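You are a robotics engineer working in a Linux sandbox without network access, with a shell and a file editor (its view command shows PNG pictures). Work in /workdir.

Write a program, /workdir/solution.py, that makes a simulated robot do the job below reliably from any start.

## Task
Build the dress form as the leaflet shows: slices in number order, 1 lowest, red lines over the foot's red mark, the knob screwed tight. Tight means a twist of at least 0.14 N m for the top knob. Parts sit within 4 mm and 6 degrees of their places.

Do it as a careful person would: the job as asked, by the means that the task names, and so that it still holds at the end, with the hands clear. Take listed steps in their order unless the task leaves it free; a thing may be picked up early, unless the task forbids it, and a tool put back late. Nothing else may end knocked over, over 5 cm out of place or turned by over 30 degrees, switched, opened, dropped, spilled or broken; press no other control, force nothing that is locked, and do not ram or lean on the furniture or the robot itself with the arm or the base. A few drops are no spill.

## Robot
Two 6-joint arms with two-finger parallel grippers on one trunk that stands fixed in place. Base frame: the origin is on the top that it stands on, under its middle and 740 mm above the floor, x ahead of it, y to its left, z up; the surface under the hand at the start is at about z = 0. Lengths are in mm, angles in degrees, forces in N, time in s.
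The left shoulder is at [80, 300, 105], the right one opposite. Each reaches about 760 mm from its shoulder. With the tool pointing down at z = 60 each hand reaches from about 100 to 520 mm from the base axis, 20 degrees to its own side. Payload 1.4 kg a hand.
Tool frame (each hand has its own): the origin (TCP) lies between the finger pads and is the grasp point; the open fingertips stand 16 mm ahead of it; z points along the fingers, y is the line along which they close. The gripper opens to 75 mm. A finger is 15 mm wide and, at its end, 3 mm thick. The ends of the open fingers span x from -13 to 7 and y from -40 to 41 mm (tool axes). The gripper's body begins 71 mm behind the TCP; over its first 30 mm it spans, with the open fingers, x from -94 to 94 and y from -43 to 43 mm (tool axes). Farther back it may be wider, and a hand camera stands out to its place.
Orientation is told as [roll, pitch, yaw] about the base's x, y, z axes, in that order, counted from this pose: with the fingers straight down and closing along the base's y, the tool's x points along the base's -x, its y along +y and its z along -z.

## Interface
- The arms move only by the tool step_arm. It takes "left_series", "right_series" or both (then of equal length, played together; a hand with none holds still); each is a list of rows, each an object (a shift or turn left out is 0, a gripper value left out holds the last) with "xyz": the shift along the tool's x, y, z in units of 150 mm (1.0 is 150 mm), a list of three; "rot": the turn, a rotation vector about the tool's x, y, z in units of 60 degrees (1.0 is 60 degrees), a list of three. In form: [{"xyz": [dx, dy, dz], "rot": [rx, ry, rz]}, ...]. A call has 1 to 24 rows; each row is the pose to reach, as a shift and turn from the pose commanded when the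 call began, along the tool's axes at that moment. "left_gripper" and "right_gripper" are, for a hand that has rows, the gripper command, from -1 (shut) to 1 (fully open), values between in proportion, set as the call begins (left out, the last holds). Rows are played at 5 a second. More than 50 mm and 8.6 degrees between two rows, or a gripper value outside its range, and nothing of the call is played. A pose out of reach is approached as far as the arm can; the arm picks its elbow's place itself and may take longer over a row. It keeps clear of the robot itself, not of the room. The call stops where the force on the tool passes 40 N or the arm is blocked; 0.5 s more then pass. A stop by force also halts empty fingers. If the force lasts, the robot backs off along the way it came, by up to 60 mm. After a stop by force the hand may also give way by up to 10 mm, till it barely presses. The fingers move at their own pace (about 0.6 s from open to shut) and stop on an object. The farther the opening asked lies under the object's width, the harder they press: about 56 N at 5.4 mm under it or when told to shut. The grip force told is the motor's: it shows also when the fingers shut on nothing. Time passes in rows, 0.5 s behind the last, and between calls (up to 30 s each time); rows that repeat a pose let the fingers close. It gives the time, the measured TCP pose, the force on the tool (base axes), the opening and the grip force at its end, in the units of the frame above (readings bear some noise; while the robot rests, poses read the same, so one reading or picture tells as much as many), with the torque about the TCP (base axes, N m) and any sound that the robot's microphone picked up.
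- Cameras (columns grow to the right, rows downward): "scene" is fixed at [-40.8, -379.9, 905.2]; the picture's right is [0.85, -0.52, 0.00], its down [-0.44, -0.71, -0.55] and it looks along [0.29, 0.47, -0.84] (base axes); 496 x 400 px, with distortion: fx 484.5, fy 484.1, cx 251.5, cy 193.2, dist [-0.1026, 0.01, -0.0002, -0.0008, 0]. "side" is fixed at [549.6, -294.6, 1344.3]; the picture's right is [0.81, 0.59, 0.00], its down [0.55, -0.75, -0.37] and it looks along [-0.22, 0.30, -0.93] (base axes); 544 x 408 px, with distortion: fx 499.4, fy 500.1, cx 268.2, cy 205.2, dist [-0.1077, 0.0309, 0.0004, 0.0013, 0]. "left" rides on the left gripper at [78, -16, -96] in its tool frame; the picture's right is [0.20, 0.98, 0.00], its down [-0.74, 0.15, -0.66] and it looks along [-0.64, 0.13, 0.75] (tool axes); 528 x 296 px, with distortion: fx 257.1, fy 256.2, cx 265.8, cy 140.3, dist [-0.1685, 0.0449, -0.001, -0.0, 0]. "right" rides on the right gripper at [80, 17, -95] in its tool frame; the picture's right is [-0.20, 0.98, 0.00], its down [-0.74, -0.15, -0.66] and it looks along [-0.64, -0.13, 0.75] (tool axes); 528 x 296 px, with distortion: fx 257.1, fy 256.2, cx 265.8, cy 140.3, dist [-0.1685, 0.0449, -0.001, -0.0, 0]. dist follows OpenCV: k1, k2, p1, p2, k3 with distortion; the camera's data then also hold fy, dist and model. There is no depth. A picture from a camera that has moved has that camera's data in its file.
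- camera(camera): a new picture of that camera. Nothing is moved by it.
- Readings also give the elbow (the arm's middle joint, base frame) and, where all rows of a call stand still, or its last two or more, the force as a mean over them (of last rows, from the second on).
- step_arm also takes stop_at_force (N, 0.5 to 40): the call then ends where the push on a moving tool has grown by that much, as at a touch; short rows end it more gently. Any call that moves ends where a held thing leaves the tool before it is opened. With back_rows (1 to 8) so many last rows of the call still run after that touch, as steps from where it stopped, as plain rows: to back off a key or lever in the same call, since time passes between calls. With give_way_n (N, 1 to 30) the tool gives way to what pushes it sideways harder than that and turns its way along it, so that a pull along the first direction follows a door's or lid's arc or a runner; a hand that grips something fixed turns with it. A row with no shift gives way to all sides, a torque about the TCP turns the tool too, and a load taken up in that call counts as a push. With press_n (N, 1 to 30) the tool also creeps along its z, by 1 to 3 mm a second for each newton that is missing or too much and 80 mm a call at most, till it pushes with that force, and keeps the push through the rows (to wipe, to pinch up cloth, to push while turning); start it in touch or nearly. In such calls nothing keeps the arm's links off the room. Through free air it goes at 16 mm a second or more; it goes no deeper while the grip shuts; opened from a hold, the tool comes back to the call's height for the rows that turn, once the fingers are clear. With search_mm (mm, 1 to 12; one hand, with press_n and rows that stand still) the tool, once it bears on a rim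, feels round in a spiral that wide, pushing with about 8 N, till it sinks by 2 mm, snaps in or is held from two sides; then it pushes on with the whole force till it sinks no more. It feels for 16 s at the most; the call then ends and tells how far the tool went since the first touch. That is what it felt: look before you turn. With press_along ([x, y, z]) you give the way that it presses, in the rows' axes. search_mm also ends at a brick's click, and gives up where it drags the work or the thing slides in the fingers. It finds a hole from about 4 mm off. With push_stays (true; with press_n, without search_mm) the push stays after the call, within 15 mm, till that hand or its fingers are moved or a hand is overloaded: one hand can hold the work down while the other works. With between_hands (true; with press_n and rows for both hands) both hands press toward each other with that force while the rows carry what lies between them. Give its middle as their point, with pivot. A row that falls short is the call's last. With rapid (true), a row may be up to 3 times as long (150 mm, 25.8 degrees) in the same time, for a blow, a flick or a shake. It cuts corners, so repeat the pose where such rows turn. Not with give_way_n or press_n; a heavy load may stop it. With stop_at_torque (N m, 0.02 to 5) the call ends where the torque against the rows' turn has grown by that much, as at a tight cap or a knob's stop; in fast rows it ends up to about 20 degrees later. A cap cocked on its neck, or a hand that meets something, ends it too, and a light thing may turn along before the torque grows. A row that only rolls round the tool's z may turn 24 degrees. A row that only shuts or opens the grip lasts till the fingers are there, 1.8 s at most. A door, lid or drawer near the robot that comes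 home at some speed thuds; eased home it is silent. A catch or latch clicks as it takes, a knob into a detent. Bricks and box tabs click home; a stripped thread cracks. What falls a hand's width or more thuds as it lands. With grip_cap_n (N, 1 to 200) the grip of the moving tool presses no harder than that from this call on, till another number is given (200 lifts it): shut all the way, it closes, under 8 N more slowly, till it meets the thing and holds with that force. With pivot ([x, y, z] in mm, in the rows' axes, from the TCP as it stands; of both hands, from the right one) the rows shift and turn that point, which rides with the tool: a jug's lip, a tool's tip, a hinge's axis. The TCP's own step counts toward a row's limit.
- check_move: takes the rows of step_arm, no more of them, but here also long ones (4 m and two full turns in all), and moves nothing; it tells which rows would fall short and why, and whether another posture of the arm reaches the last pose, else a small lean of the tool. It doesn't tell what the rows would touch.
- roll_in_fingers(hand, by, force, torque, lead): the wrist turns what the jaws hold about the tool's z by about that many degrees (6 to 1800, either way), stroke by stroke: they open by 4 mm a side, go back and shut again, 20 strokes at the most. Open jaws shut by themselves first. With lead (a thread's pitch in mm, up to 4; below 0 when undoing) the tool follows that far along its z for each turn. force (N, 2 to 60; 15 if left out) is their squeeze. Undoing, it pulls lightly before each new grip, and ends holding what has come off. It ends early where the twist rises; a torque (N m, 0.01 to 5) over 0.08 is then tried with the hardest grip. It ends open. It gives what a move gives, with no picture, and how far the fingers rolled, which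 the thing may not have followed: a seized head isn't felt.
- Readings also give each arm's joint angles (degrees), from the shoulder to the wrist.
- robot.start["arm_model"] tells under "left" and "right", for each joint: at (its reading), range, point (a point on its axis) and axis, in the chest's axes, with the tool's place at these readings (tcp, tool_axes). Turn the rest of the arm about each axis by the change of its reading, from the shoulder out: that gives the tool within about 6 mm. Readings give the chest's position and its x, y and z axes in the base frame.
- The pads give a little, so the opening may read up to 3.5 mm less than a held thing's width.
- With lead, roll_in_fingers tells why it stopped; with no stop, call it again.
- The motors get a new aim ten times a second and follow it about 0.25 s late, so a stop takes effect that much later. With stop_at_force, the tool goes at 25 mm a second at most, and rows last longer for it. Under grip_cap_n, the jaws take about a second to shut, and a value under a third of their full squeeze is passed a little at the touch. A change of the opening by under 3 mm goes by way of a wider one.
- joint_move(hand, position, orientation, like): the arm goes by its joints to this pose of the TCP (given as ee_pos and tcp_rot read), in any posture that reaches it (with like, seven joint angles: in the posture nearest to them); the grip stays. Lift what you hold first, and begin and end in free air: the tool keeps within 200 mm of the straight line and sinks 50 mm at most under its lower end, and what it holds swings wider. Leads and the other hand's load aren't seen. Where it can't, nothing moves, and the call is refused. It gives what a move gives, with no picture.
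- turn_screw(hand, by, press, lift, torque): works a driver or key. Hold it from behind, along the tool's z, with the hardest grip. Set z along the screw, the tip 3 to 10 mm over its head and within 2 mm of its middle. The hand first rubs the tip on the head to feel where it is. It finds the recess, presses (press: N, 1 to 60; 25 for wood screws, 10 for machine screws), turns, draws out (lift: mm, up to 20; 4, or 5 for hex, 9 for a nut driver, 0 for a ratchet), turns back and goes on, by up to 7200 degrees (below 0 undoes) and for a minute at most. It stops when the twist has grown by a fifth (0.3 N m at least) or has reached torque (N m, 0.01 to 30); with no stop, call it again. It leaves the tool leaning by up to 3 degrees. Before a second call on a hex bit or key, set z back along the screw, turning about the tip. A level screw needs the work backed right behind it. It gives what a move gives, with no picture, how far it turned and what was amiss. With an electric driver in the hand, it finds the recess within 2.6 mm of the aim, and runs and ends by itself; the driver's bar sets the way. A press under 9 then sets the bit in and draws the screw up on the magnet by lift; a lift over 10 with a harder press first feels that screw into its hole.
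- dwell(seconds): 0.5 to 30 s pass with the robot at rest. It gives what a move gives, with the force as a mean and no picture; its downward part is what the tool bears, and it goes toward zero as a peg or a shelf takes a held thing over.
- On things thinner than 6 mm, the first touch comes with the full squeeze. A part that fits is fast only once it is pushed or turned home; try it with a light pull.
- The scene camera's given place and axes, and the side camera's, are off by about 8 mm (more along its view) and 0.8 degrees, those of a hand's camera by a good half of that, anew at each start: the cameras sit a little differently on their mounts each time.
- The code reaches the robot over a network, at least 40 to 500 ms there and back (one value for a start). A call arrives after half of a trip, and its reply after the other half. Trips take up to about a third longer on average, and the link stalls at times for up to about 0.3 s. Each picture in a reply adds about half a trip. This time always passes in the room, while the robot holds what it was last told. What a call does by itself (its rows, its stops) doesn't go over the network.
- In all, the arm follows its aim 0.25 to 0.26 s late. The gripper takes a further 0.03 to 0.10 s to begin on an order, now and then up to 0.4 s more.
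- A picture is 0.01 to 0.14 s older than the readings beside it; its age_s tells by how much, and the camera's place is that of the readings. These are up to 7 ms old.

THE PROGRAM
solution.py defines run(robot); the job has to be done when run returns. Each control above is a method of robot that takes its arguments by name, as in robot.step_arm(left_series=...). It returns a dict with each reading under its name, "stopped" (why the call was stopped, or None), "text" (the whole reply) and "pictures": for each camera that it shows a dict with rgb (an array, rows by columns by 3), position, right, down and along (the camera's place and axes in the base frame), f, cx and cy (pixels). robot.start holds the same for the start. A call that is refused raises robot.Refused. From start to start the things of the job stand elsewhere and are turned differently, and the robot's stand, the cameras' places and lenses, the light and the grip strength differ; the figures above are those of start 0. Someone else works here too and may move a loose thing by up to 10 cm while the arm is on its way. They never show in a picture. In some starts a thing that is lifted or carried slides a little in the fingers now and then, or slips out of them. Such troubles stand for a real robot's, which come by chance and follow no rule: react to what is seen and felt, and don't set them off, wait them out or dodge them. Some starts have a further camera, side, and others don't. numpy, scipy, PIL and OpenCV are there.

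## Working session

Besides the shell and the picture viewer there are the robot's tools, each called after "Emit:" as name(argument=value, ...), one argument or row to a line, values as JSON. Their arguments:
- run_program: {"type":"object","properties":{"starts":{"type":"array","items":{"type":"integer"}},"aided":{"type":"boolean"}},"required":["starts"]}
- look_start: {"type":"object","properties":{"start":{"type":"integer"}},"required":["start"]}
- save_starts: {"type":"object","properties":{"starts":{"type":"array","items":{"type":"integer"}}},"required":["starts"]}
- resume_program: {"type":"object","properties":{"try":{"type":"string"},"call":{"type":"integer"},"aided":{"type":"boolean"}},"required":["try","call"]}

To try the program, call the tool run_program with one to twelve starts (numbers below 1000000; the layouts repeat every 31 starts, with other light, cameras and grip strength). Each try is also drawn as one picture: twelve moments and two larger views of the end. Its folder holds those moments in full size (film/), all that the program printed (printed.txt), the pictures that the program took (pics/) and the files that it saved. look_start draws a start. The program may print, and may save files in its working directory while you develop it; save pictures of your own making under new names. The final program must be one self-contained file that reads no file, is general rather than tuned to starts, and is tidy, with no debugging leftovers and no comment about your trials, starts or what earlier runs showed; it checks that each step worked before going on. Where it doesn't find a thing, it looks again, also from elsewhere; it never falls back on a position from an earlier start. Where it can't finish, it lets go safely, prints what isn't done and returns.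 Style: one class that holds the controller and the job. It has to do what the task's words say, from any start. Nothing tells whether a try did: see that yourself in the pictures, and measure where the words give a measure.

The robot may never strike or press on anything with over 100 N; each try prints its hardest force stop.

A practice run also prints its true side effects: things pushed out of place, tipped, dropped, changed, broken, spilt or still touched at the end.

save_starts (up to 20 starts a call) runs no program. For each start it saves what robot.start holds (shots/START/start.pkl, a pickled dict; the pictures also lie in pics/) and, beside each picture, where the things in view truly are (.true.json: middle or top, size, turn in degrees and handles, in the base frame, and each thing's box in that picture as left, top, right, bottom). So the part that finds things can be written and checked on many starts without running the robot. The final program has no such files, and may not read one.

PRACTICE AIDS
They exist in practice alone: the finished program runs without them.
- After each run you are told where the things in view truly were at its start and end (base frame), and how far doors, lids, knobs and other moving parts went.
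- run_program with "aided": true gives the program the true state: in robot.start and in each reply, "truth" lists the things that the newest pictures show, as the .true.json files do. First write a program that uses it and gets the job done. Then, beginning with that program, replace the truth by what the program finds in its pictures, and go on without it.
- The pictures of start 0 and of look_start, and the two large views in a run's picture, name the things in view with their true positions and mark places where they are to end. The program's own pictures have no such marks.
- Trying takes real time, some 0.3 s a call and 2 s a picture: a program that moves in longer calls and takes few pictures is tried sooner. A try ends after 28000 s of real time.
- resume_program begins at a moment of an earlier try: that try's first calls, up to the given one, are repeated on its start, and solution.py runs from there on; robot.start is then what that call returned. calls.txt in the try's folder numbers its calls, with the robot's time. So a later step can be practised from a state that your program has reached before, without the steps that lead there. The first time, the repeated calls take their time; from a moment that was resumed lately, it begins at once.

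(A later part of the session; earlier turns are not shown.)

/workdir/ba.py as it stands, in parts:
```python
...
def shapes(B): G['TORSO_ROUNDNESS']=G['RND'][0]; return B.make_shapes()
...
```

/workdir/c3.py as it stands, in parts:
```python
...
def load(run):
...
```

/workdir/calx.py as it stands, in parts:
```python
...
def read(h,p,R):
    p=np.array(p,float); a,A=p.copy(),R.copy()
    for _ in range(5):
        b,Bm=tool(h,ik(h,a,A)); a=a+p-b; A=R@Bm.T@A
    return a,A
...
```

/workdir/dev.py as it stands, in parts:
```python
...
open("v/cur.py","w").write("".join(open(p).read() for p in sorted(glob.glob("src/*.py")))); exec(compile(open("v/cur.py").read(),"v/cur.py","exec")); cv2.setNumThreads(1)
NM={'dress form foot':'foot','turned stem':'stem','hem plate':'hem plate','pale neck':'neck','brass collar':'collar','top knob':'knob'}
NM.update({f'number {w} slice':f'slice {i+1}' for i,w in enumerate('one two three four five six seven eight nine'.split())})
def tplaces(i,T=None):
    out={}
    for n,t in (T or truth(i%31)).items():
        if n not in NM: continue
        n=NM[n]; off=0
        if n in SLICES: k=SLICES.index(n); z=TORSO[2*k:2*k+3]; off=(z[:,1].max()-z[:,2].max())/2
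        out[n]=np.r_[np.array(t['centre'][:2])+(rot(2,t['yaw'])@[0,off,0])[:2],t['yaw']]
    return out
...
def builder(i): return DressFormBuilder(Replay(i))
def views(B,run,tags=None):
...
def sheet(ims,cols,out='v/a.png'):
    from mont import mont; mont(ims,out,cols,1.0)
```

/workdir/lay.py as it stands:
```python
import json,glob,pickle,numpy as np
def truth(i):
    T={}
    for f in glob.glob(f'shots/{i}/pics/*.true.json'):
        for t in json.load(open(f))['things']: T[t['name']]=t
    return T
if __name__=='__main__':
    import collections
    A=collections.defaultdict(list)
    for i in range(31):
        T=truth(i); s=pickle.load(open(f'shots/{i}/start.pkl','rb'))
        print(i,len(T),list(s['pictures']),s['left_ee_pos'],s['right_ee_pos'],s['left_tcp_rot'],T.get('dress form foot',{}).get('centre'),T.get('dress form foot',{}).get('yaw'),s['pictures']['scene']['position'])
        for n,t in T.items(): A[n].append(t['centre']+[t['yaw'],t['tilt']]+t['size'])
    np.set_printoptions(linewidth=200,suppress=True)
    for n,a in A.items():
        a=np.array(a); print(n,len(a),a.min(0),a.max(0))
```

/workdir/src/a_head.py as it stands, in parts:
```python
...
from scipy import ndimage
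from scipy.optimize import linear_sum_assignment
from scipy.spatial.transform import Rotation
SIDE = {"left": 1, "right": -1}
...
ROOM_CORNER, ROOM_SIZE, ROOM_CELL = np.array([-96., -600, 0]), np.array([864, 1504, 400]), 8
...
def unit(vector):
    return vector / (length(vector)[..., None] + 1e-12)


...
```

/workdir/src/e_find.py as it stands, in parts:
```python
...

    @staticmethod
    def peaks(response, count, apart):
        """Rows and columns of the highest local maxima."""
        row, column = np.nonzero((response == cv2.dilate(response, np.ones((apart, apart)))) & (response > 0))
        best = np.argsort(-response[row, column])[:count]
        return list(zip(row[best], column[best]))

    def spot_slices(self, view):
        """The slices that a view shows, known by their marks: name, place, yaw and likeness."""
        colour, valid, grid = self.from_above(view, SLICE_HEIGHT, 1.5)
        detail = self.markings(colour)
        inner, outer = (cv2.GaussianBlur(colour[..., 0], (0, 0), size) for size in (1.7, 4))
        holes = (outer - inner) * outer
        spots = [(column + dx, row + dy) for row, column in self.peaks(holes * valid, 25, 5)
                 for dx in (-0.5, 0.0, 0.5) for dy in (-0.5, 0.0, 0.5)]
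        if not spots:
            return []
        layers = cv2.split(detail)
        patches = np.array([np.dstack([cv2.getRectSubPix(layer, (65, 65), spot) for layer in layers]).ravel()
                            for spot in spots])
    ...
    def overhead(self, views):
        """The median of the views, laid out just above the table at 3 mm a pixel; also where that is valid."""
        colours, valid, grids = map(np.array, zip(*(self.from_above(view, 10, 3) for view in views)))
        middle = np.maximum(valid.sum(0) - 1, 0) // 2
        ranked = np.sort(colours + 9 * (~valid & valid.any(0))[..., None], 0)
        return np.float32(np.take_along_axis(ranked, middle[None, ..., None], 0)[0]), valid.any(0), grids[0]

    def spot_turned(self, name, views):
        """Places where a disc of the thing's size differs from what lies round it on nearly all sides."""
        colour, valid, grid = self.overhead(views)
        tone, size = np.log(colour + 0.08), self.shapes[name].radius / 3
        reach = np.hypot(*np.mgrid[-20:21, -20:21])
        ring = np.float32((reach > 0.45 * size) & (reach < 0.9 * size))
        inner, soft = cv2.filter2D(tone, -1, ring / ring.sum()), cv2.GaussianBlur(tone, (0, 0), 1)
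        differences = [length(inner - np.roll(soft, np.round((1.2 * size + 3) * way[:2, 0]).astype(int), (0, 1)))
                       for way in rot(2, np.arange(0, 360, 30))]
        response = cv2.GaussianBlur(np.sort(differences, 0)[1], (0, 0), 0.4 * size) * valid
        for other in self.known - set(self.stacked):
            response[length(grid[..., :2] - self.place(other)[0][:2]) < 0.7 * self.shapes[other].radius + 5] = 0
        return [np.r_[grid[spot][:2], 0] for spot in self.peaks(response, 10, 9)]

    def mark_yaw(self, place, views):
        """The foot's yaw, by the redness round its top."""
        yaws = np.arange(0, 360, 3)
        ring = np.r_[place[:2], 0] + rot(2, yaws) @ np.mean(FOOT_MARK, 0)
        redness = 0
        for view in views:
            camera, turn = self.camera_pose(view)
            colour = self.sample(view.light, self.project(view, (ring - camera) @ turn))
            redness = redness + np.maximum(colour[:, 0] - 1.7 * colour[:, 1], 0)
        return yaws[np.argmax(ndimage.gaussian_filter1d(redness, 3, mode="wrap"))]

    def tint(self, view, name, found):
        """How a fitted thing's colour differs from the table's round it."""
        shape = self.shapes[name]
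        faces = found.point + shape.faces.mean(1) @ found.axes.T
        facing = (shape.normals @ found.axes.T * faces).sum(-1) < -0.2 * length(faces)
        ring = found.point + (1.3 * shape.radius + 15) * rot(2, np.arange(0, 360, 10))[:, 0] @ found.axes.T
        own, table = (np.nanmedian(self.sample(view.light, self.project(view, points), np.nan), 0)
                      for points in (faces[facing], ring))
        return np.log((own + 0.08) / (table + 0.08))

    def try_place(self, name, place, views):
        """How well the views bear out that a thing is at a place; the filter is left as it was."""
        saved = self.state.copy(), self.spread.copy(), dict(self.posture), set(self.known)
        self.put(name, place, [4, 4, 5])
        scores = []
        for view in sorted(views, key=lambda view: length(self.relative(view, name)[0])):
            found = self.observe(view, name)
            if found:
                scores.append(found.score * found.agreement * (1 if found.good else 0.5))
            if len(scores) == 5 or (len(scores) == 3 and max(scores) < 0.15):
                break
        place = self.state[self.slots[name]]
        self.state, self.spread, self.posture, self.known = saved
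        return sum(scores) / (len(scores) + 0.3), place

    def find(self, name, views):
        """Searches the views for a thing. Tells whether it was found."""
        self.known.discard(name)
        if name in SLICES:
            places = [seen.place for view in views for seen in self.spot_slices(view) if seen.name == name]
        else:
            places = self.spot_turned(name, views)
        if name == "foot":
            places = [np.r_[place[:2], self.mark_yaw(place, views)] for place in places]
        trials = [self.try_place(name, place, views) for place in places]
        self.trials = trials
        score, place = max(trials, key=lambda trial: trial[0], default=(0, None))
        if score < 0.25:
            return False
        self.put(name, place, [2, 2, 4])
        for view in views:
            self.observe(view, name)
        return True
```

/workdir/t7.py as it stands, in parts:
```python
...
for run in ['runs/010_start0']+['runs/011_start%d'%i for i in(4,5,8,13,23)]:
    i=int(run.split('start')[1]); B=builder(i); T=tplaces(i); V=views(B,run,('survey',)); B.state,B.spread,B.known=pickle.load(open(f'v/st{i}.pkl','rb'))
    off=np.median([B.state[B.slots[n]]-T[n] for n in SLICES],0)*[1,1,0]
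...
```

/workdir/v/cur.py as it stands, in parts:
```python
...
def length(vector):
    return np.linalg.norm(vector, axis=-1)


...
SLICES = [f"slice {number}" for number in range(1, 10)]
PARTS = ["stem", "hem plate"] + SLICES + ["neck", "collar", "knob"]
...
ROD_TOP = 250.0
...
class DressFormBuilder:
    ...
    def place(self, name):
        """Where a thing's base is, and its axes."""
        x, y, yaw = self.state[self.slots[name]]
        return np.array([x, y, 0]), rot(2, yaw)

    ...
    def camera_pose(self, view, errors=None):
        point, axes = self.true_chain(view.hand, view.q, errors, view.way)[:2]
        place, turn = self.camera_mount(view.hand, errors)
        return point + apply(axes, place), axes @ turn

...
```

```bash
cd /workdir && python3 - <<'E'
s=open('src/e_find.py').read()
a=s.index("    def tint("); b=s.index("    def try_place"); s=s[:a]+s[b:]
a=s.index("    def spot_turned"); b=s.index("    def mark_yaw")
s=s[:a]+'''    @staticmethod
    def busyness(colour):
        """Near 0 where a view from above is as plain as the table, near 1 on outlines."""
        slope = np.square(np.gradient(np.log(colour + 0.08), axis=(0, 1))).sum((0, -1))
        return slope / (slope + 0.08 ** 2)

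    def spot_turned(self, name, views, near):
        """Places with an outline of the thing's size and plain table round it, not far from the given points."""
        colour, valid, grid = self.overhead(views)
        busy = self.busyness(colour) * ndimage.binary_erosion(valid, iterations=2)
        beyond = 3 * np.hypot(*np.mgrid[-25:26, -25:26]) - self.shapes[name].radius
        rim, around = np.abs(beyond + 1) < 4, np.abs(beyond - 13) < 5
        response = cv2.filter2D(busy, -1, rim / rim.sum() - around / around.sum())
        response[length(grid[..., None, :2] - near).min(-1) > 260] = 0
        for other in self.known - set(self.stacked):
            response[length(grid[..., :2] - self.place(other)[0][:2]) < 0.8 * self.shapes[other].radius + 8] = 0
        return [np.r_[grid[spot][:2], 0] for spot in self.peaks(response, 10, 9)]

'''+s[b:]
s=s.replace("places = self.spot_turned(name, views)","places = self.spot_turned(name, views, np.array([self.place(known)[0][:2] for known in self.known]))")
open('src/e_find.py','w').write(s)
E
cat > t8.py <<'E'
from dev import *
for run in sys.argv[1:]:
    i=int(run.split('start')[1]); B=builder(i); T=tplaces(i); V=views(B,run,('survey',)); B.state,B.spread,B.known=pickle.load(open(f'v/st{i}.pkl','rb')); B.known&=set(SLICES); print(run)
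    for n in('foot','knob','collar','neck','stem','hem plate'):
        ok=B.find(n,V); print(n[:4],int(ok),int(length(B.state[B.slots[n]][:2]-T[n][:2])),'#%d'%np.argmax([s for s,p in B.trials]),np.sort([s for s,p in B.trials])[::-1][:2],end='; ')
    print(); pickle.dump((B.state,B.spread,B.known),open(f'v/st{i}.pkl','wb'))
E
(python3 t8.py runs/010_start0 runs/011_start4 runs/011_start8 > v/o1.txt 2>&1 & sleep 1; python3 t8.py runs/011_start5 runs/011_start13 runs/011_start23 > v/o2.txt 2>&1; wait); cat v/o1.txt v/o2.txt
```

```text
runs/010_start0
foot 1 1 #0 [0.56 0.07]; knob 1 1 #0 [0.82 0.64]; coll 1 1 #0 [0.66 0.3 ]; neck 1 1 #1 [0.52 0.1 ]; stem 1 0 #1 [0.45 0.05]; hem  1 0 #0 [0.5 0.1]; 
runs/011_start4
foot 1 3 #0 [0.56 0.1 ]; knob 1 2 #0 [0.84 0.59]; coll 1 2 #0 [0.62 0.38]; neck 1 3 #0 [0.73 0.06]; stem 1 2 #3 [0.42 0.06]; hem  1 2 #0 [0.49 0.04]; 
runs/011_start8
foot 1 1 #0 [0.57 0.09]; knob 1 1 #1 [0.8  0.53]; coll 1 1 #0 [0.68 0.37]; neck 1 1 #0 [0.6  0.07]; stem 1 1 #1 [0.38 0.05]; hem  1 2 #0 [0.51 0.09]; 
runs/011_start5
foot 1 0 #0 [0.56 0.1 ]; knob 1 2 #1 [0.84 0.52]; coll 1 3 #0 [0.52 0.41]; neck 1 0 #1 [0.73 0.1 ]; stem 1 2 #1 [0.48 0.04]; hem  1 2 #0 [0.42 0.09]; 
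runs/011_start13
foot 1 6 #0 [0.48 0.08]; knob 1 4 #3 [0.74 0.59]; coll 1 5 #0 [0.7  0.36]; neck 1 6 #1 [0.64 0.16]; stem 1 7 #0 [0.41 0.06]; hem  1 4 #0 [0.38 0.04]; 
runs/011_start23
foot 1 4 #0 [0.54 0.08]; knob 1 4 #1 [0.84 0.52]; coll 1 4 #1 [0.57 0.39]; neck 1 5 #1 [0.74 0.2 ]; stem 1 4 #1 [0.54 0.06]; hem  1 5 #1 [0.45 0.12]; 
```

```bash
cd /workdir
cat >> src/e_find.py <<'E'

    def tall_points(self, views):
        """Points on whatever stands up from the table, from features that two views share."""
        features = []
        for view in views:
            lens = view.picture
            keys, looks = cv2.SIFT_create(800).detectAndCompute(lens["rgb"], np.uint8(view.hand_depth > 1e3))
            if len(keys) > 10:
                matrix = np.array([[lens["f"], 0, lens["cx"]], [0, lens["fy"], lens["cy"]], [0, 0, 1]])
                flat = cv2.undistortPoints(cv2.KeyPoint_convert(keys), matrix, np.array(lens["dist"]))[:, 0]
                camera, turn = self.camera_pose(view)
                features.append((camera, unit(np.c_[flat, np.ones(len(flat))]) @ turn.T, unit(looks)))
        points = [np.zeros((0, 3))]
        for (camera, rays, looks), (camera2, rays2, looks2) in itertools.combinations(features, 2):
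            unlike = 1 - looks @ looks2.T
            best, second = np.partition(unlike, 1, 1)[:, :2].T
            rays2 = rays2[unlike.argmin(1)]
            normal = np.cross(rays, rays2)
            depth = (np.cross(camera2 - camera, rays2) * normal).sum(-1) / (length(normal) ** 2 + 1e-9)
            met = (best < 0.5 * second) & (np.abs(unit(normal) @ (camera2 - camera)) < 2) & (length(normal) > 0.15)
            points.append((camera + depth[:, None] * rays)[met & (depth > 100)])
        points = np.vstack(points)
        points = points[(points[:, 2] > 30) & (points[:, 2] < 290)]
        return points[cKDTree(points).query_ball_point(points, 30, return_length=True) > 3]

    def map_room(self, views):
        """Maps the free table, and the distance of every point from what else is there."""
        colour, valid, grid = self.overhead(views)
        near_things = np.any([length(grid[..., :2] - [x, y]) < radius + 14 for x, y, radius, _ in self.posts()[4:]], 0)
        plain = ndimage.binary_erosion((cv2.blur(self.busyness(colour), (3, 3)) < 0.25) & valid | near_things)
        regions = ndimage.label(plain)[0]
        table = regions == np.argmax(np.bincount(regions[near_things & plain]))
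        table = ndimage.binary_closing(ndimage.binary_dilation(table) | near_things, iterations=2)
        size = tuple(ROOM_SIZE[1::-1] // ROOM_CELL)
        self.table = cv2.resize(ndimage.distance_transform_edt(table).T * 3, size, interpolation=cv2.INTER_AREA)
        heights = np.where(self.table < 2, 45.0, -100)
        points = self.tall_points(views)
        apart = np.array([(*self.place("foot")[0][:2], 60)] + [(60, 300 * side, 160) for side in SIDE.values()])
        points = points[(length(points[:, None, :2] - apart[:, :2]) > apart[:, 2]).all(1)]
        cells = np.clip((points[:, :2] - ROOM_CORNER[:2]) // ROOM_CELL, 0, np.array(heights.shape) - 1).astype(int)
        tall = np.full_like(heights, -100)
        np.maximum.at(tall, tuple(cells.T), points[:, 2])
        self.set_room(np.maximum(heights, ndimage.maximum_filter(tall, 3)))

    def set_room(self, heights):
        self.heights = heights
        free = np.arange(0, ROOM_SIZE[2], ROOM_CELL) > heights[..., None]
        self.room = ROOM_CELL * (ndimage.distance_transform_edt(free) - 0.5)

    def posts(self, skip=()):
        """Upright cylinders round the arms' bases, the camera pole and the things: x, y, radius, height."""
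        posts = [(60, 300, 55, 150), (60, -300, 55, 150), (-5, 0, 45, 1000), (0, 0, 60, 90)]
        for name in self.known - set(skip) - set(self.stacked) - {held.name for held in self.held.values() if held}:
            shape, (point, axes) = self.shapes[name], self.place(name)
            if name == "foot":
                posts += [(*point[:2], shape.radius, 16), (*point[:2], 7, ROD_TOP), (*point[:2], 45, self.seat())]
            else:
                width = np.abs(shape.faces[..., 1]).max()
                posts += [(*(point + end * (shape.radius - width) * axes[:, 0])[:2], width + 1, shape.height)
                          for end in ((-1, 0, 1) if name in SLICES else (0,))]
        return np.array(posts)

    def seat(self, name=None):
        """The height at which a part, or else the next one, sits on the rod."""
        below = self.stacked if name is None else PARTS[:PARTS.index(name)]
        return sum(self.shapes[part].height for part in ["foot"] + below)
E
sed -i 's/^from scipy.optimize import linear_sum_assignment/from scipy.spatial import cKDTree/' src/a_head.py
cat > t9.py <<'E'
from dev import *
ims=[]
for run in ['runs/010_start0']+['runs/011_start%d'%i for i in(4,5,8,13,23)]:
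    i=int(run.split('start')[1]); B=builder(i); V=views(B,run,('survey',)); B.state,B.spread,B.known=pickle.load(open(f'v/st{i}.pkl','rb')); t=time.time()
    B.map_room(V); print(time.time()-t,B.heights.max()); pickle.dump((B.heights,B.table),open(f'v/room{i}.pkl','wb'))
    c=(B.overhead(V)[0][...,::-1]*255).astype(np.uint8); H=cv2.resize(B.heights.T,c.shape[1::-1],interpolation=cv2.INTER_NEAREST)
    col=cv2.applyColorMap(np.clip(H/290*255,0,255).astype(np.uint8),cv2.COLORMAP_JET); c[H>0]=(c[H>0]*.5+col[H>0]*.5); ims.append(c[::-1].copy())
sheet(ims,6)
E
python3 t9.py
```

```text
3.66121244430542 268.43853811749386
3.437650203704834 274.5760836363777
3.8281798362731934 270.8150058846221
3.436814785003662 265.9853570529309
3.3134050369262695 266.4948151723686
3.491579532623291 264.59979813943437
```

View /workdir/v/a.png

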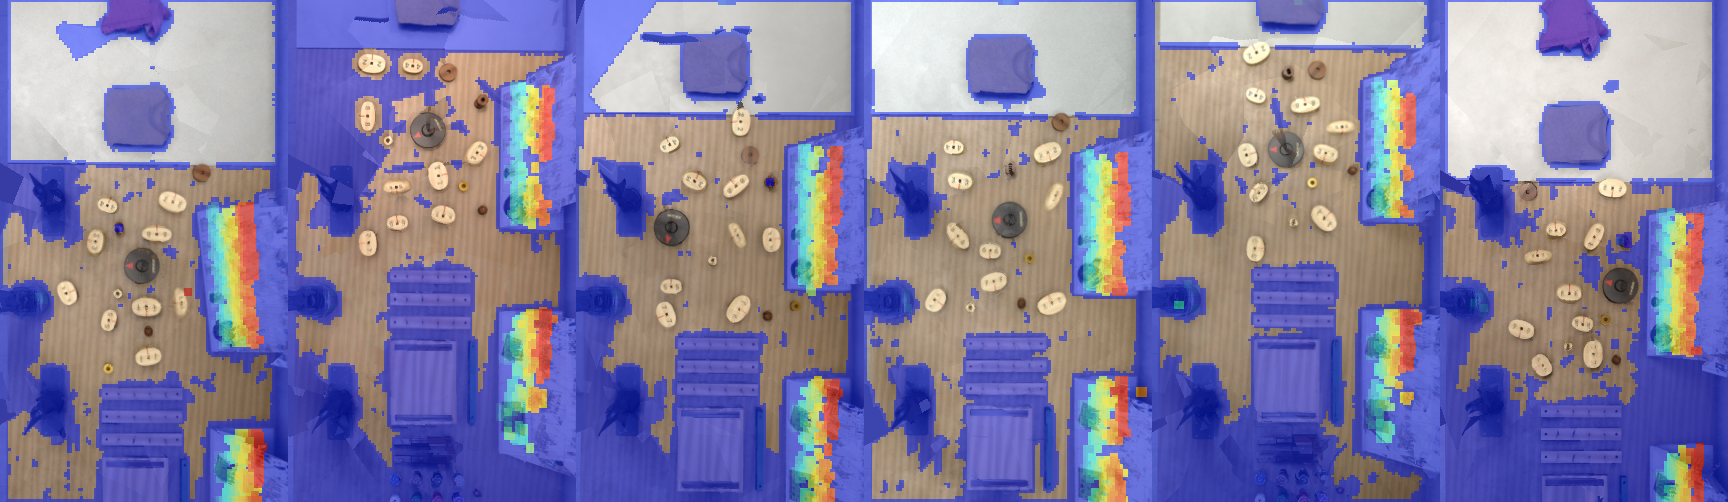

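```bash
cd /workdir && python3 - <<'E'
s=open('src/e_find.py').read()
s=s.replace('''        plain = ndimage.binary_erosion((cv2.blur(self.busyness(colour), (3, 3)) < 0.25) & valid | near_things)
        regions = ndimage.label(plain)[0]
        table = regions == np.argmax(np.bincount(regions[near_things & plain]))
        table = ndimage.binary_closing(ndimage.binary_dilation(table) | near_things, iterations=2)
''','''        plain = (self.busyness(cv2.medianBlur(colour, 5)) < 0.68) & valid | near_things
        regions = ndimage.label(ndimage.binary_erosion(plain, iterations=2))[0]
        table = ndimage.binary_dilation(np.isin(regions, regions[near_things]) & (regions > 0), iterations=2)
        blobs = ndimage.label(~table)[0]
        table |= (np.bincount(blobs.ravel()) < 120)[blobs]
''')
s=s.replace('''        heights = np.where(self.table < 2, 45.0, -100)
        points = self.tall_points(views)
        apart = np.array([(*self.place("foot")[0][:2], 60)] + [(60, 300 * side, 160) for side in SIDE.values()])
        points = points[(length(points[:, None, :2] - apart[:, :2]) > apart[:, 2]).all(1)]
        cells = np.clip((points[:, :2] - ROOM_CORNER[:2]) // ROOM_CELL, 0, np.array(heights.shape) - 1).astype(int)
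        tall = np.full_like(heights, -100)
        np.maximum.at(tall, tuple(cells.T), points[:, 2])
        self.set_room(np.maximum(heights, ndimage.maximum_filter(tall, 3)))
''','''        points = self.tall_points(views)
        points = points[length(np.abs(points[:, :2]) - [60, 300]) > 160]
        cells = np.clip((points[:, :2] - ROOM_CORNER[:2]) // ROOM_CELL, 0, np.array(size[::-1]) - 1).astype(int)
        heights = np.full(self.table.shape, 45.0)
        np.maximum.at(heights, tuple(cells.T), points[:, 2])
        self.set_room(np.where(self.table < 2, ndimage.maximum_filter(heights, (3, 7)), -100))
''')
open('src/e_find.py','w').write(s)
E
python3 t9.py
```

```text
2.9026622772216797 265.006001058485
2.8309760093688965 274.5760836363777
2.5969655513763428 270.8150058846221
3.2499098777770996 265.9853570529309
2.4789063930511475 266.4948151723686
3.22892689704895 264.35421660003993
```

View /workdir/v/a.png

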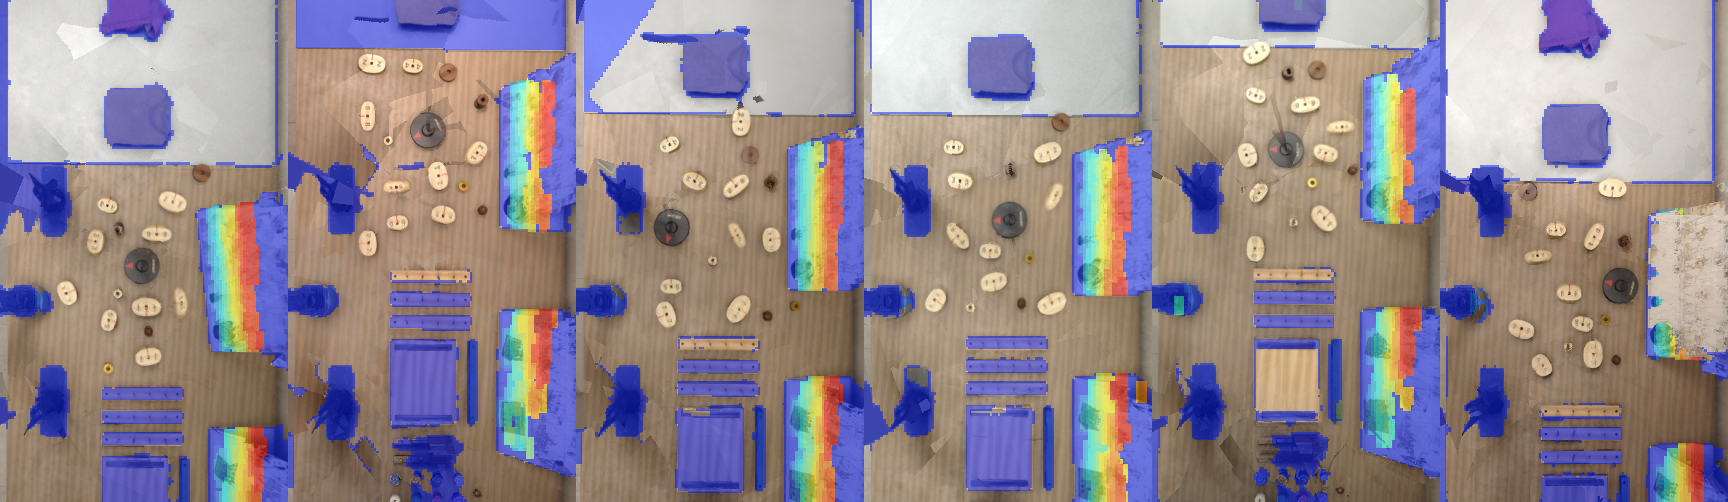

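```bash
cd /workdir && python3 - <<'E'
s=open('src/e_find.py').read()
a=s.index("        near_things = "); b=s.index("        blobs = ")
s=s[:a]+'''        beside = np.min([length(grid[..., :2] - [x, y]) - radius for x, y, radius, _ in self.posts()[4:]], 0)
        colour = cv2.medianBlur(colour, 5)
        ratio = np.log((colour + 0.08) / (np.median(colour[(beside > 12) & (beside < 30)], 0) + 0.08))
        table = ((self.busyness(colour) < 0.68) & valid & (np.abs(ratio.mean(-1) + 0.15) < 0.45)
                 & (np.ptp(ratio, axis=-1) < 0.18) | (beside < 12))
        blobs = ndimage.label(~table)[0]
        table |= (np.bincount(blobs.ravel()) < 30)[blobs]
        table = ndimage.binary_opening(table, np.hypot(*np.mgrid[-6:7, -6:7]) < 6.5)
'''+s[b:]
open('src/e_find.py','w').write(s)
E
python3 t9.py
```

```text
3.03656005859375 265.006001058485
3.1661295890808105 274.5760836363777
4.123668432235718 269.4361295168359
3.747291326522827 265.9853570529309
2.7311201095581055 265.6894734332765
2.549983501434326 264.59979813943437
```

View /workdir/v/a.png

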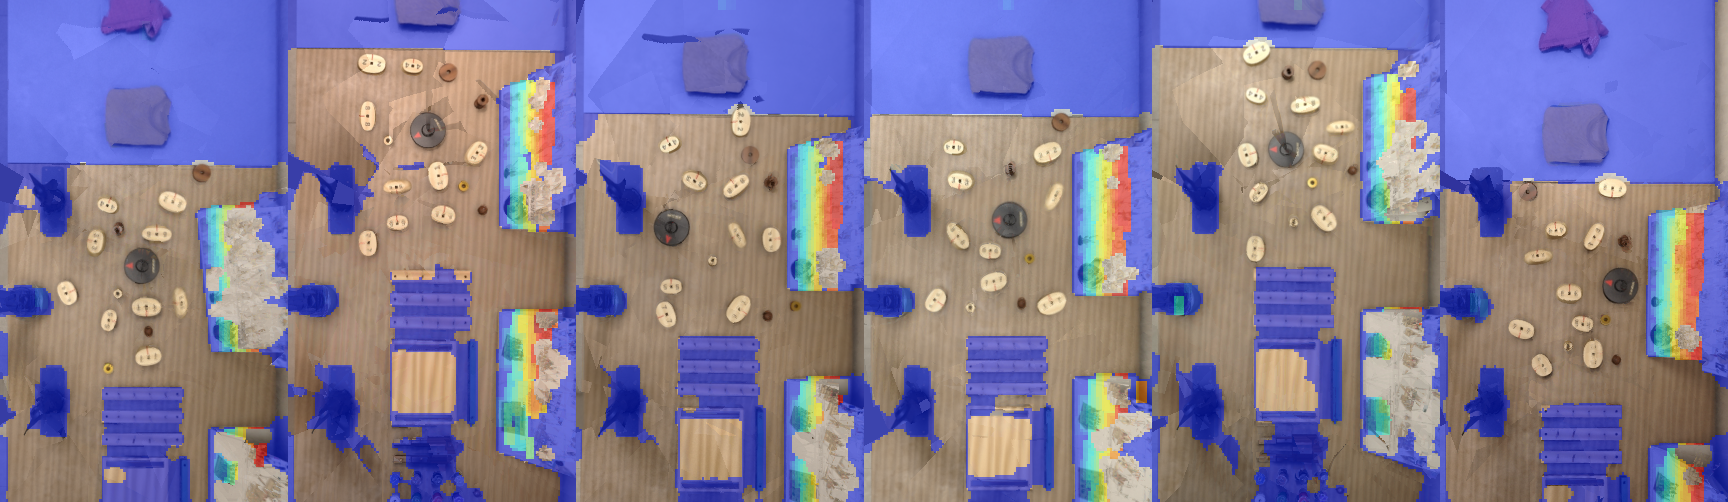

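```bash
cd /workdir && python3 - <<'E'
s=open('src/e_find.py').read()
a=s.index("        table = ((self.busyness"); b=s.index("        size = tuple(")
s=s[:a]+'''        table = ((self.busyness(colour) < 0.6) & valid & (np.abs(ratio.mean(-1) + 0.2) < 0.47)
                 & (np.ptp(ratio, axis=-1) < 0.18) | (beside < 12))
        disc = np.hypot(*np.mgrid[-6:7, -6:7]) < 6.5
        regions = ndimage.label(ndimage.binary_erosion(table, disc))[0]
        table = ndimage.binary_dilation(np.isin(regions, regions[beside < 0]) & (regions > 0), disc)
        blobs = ndimage.label(~table)[0]
        table |= (np.bincount(blobs.ravel()) < 200)[blobs]
'''+s[b:]
s=s.replace('''        self.set_room(np.where(self.table < 2, ndimage.maximum_filter(heights, (3, 7)), -100))''','''        crowded = ndimage.uniform_filter(np.float32(heights > 60), 7) > 0.15
        self.set_room(np.where((self.table < 2) | crowded & (heights > 60), ndimage.maximum_filter(heights, (3, 7)), -100))''')
open('src/e_find.py','w').write(s)
E
python3 t9.py
```

```text
2.41579532623291 265.006001058485
3.168375015258789 274.5760836363777
2.929215669631958 270.8150058846221
3.162208080291748 265.9853570529309
2.4618959426879883 266.4948151723686
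2.5079429149627686 264.59979813943437
```

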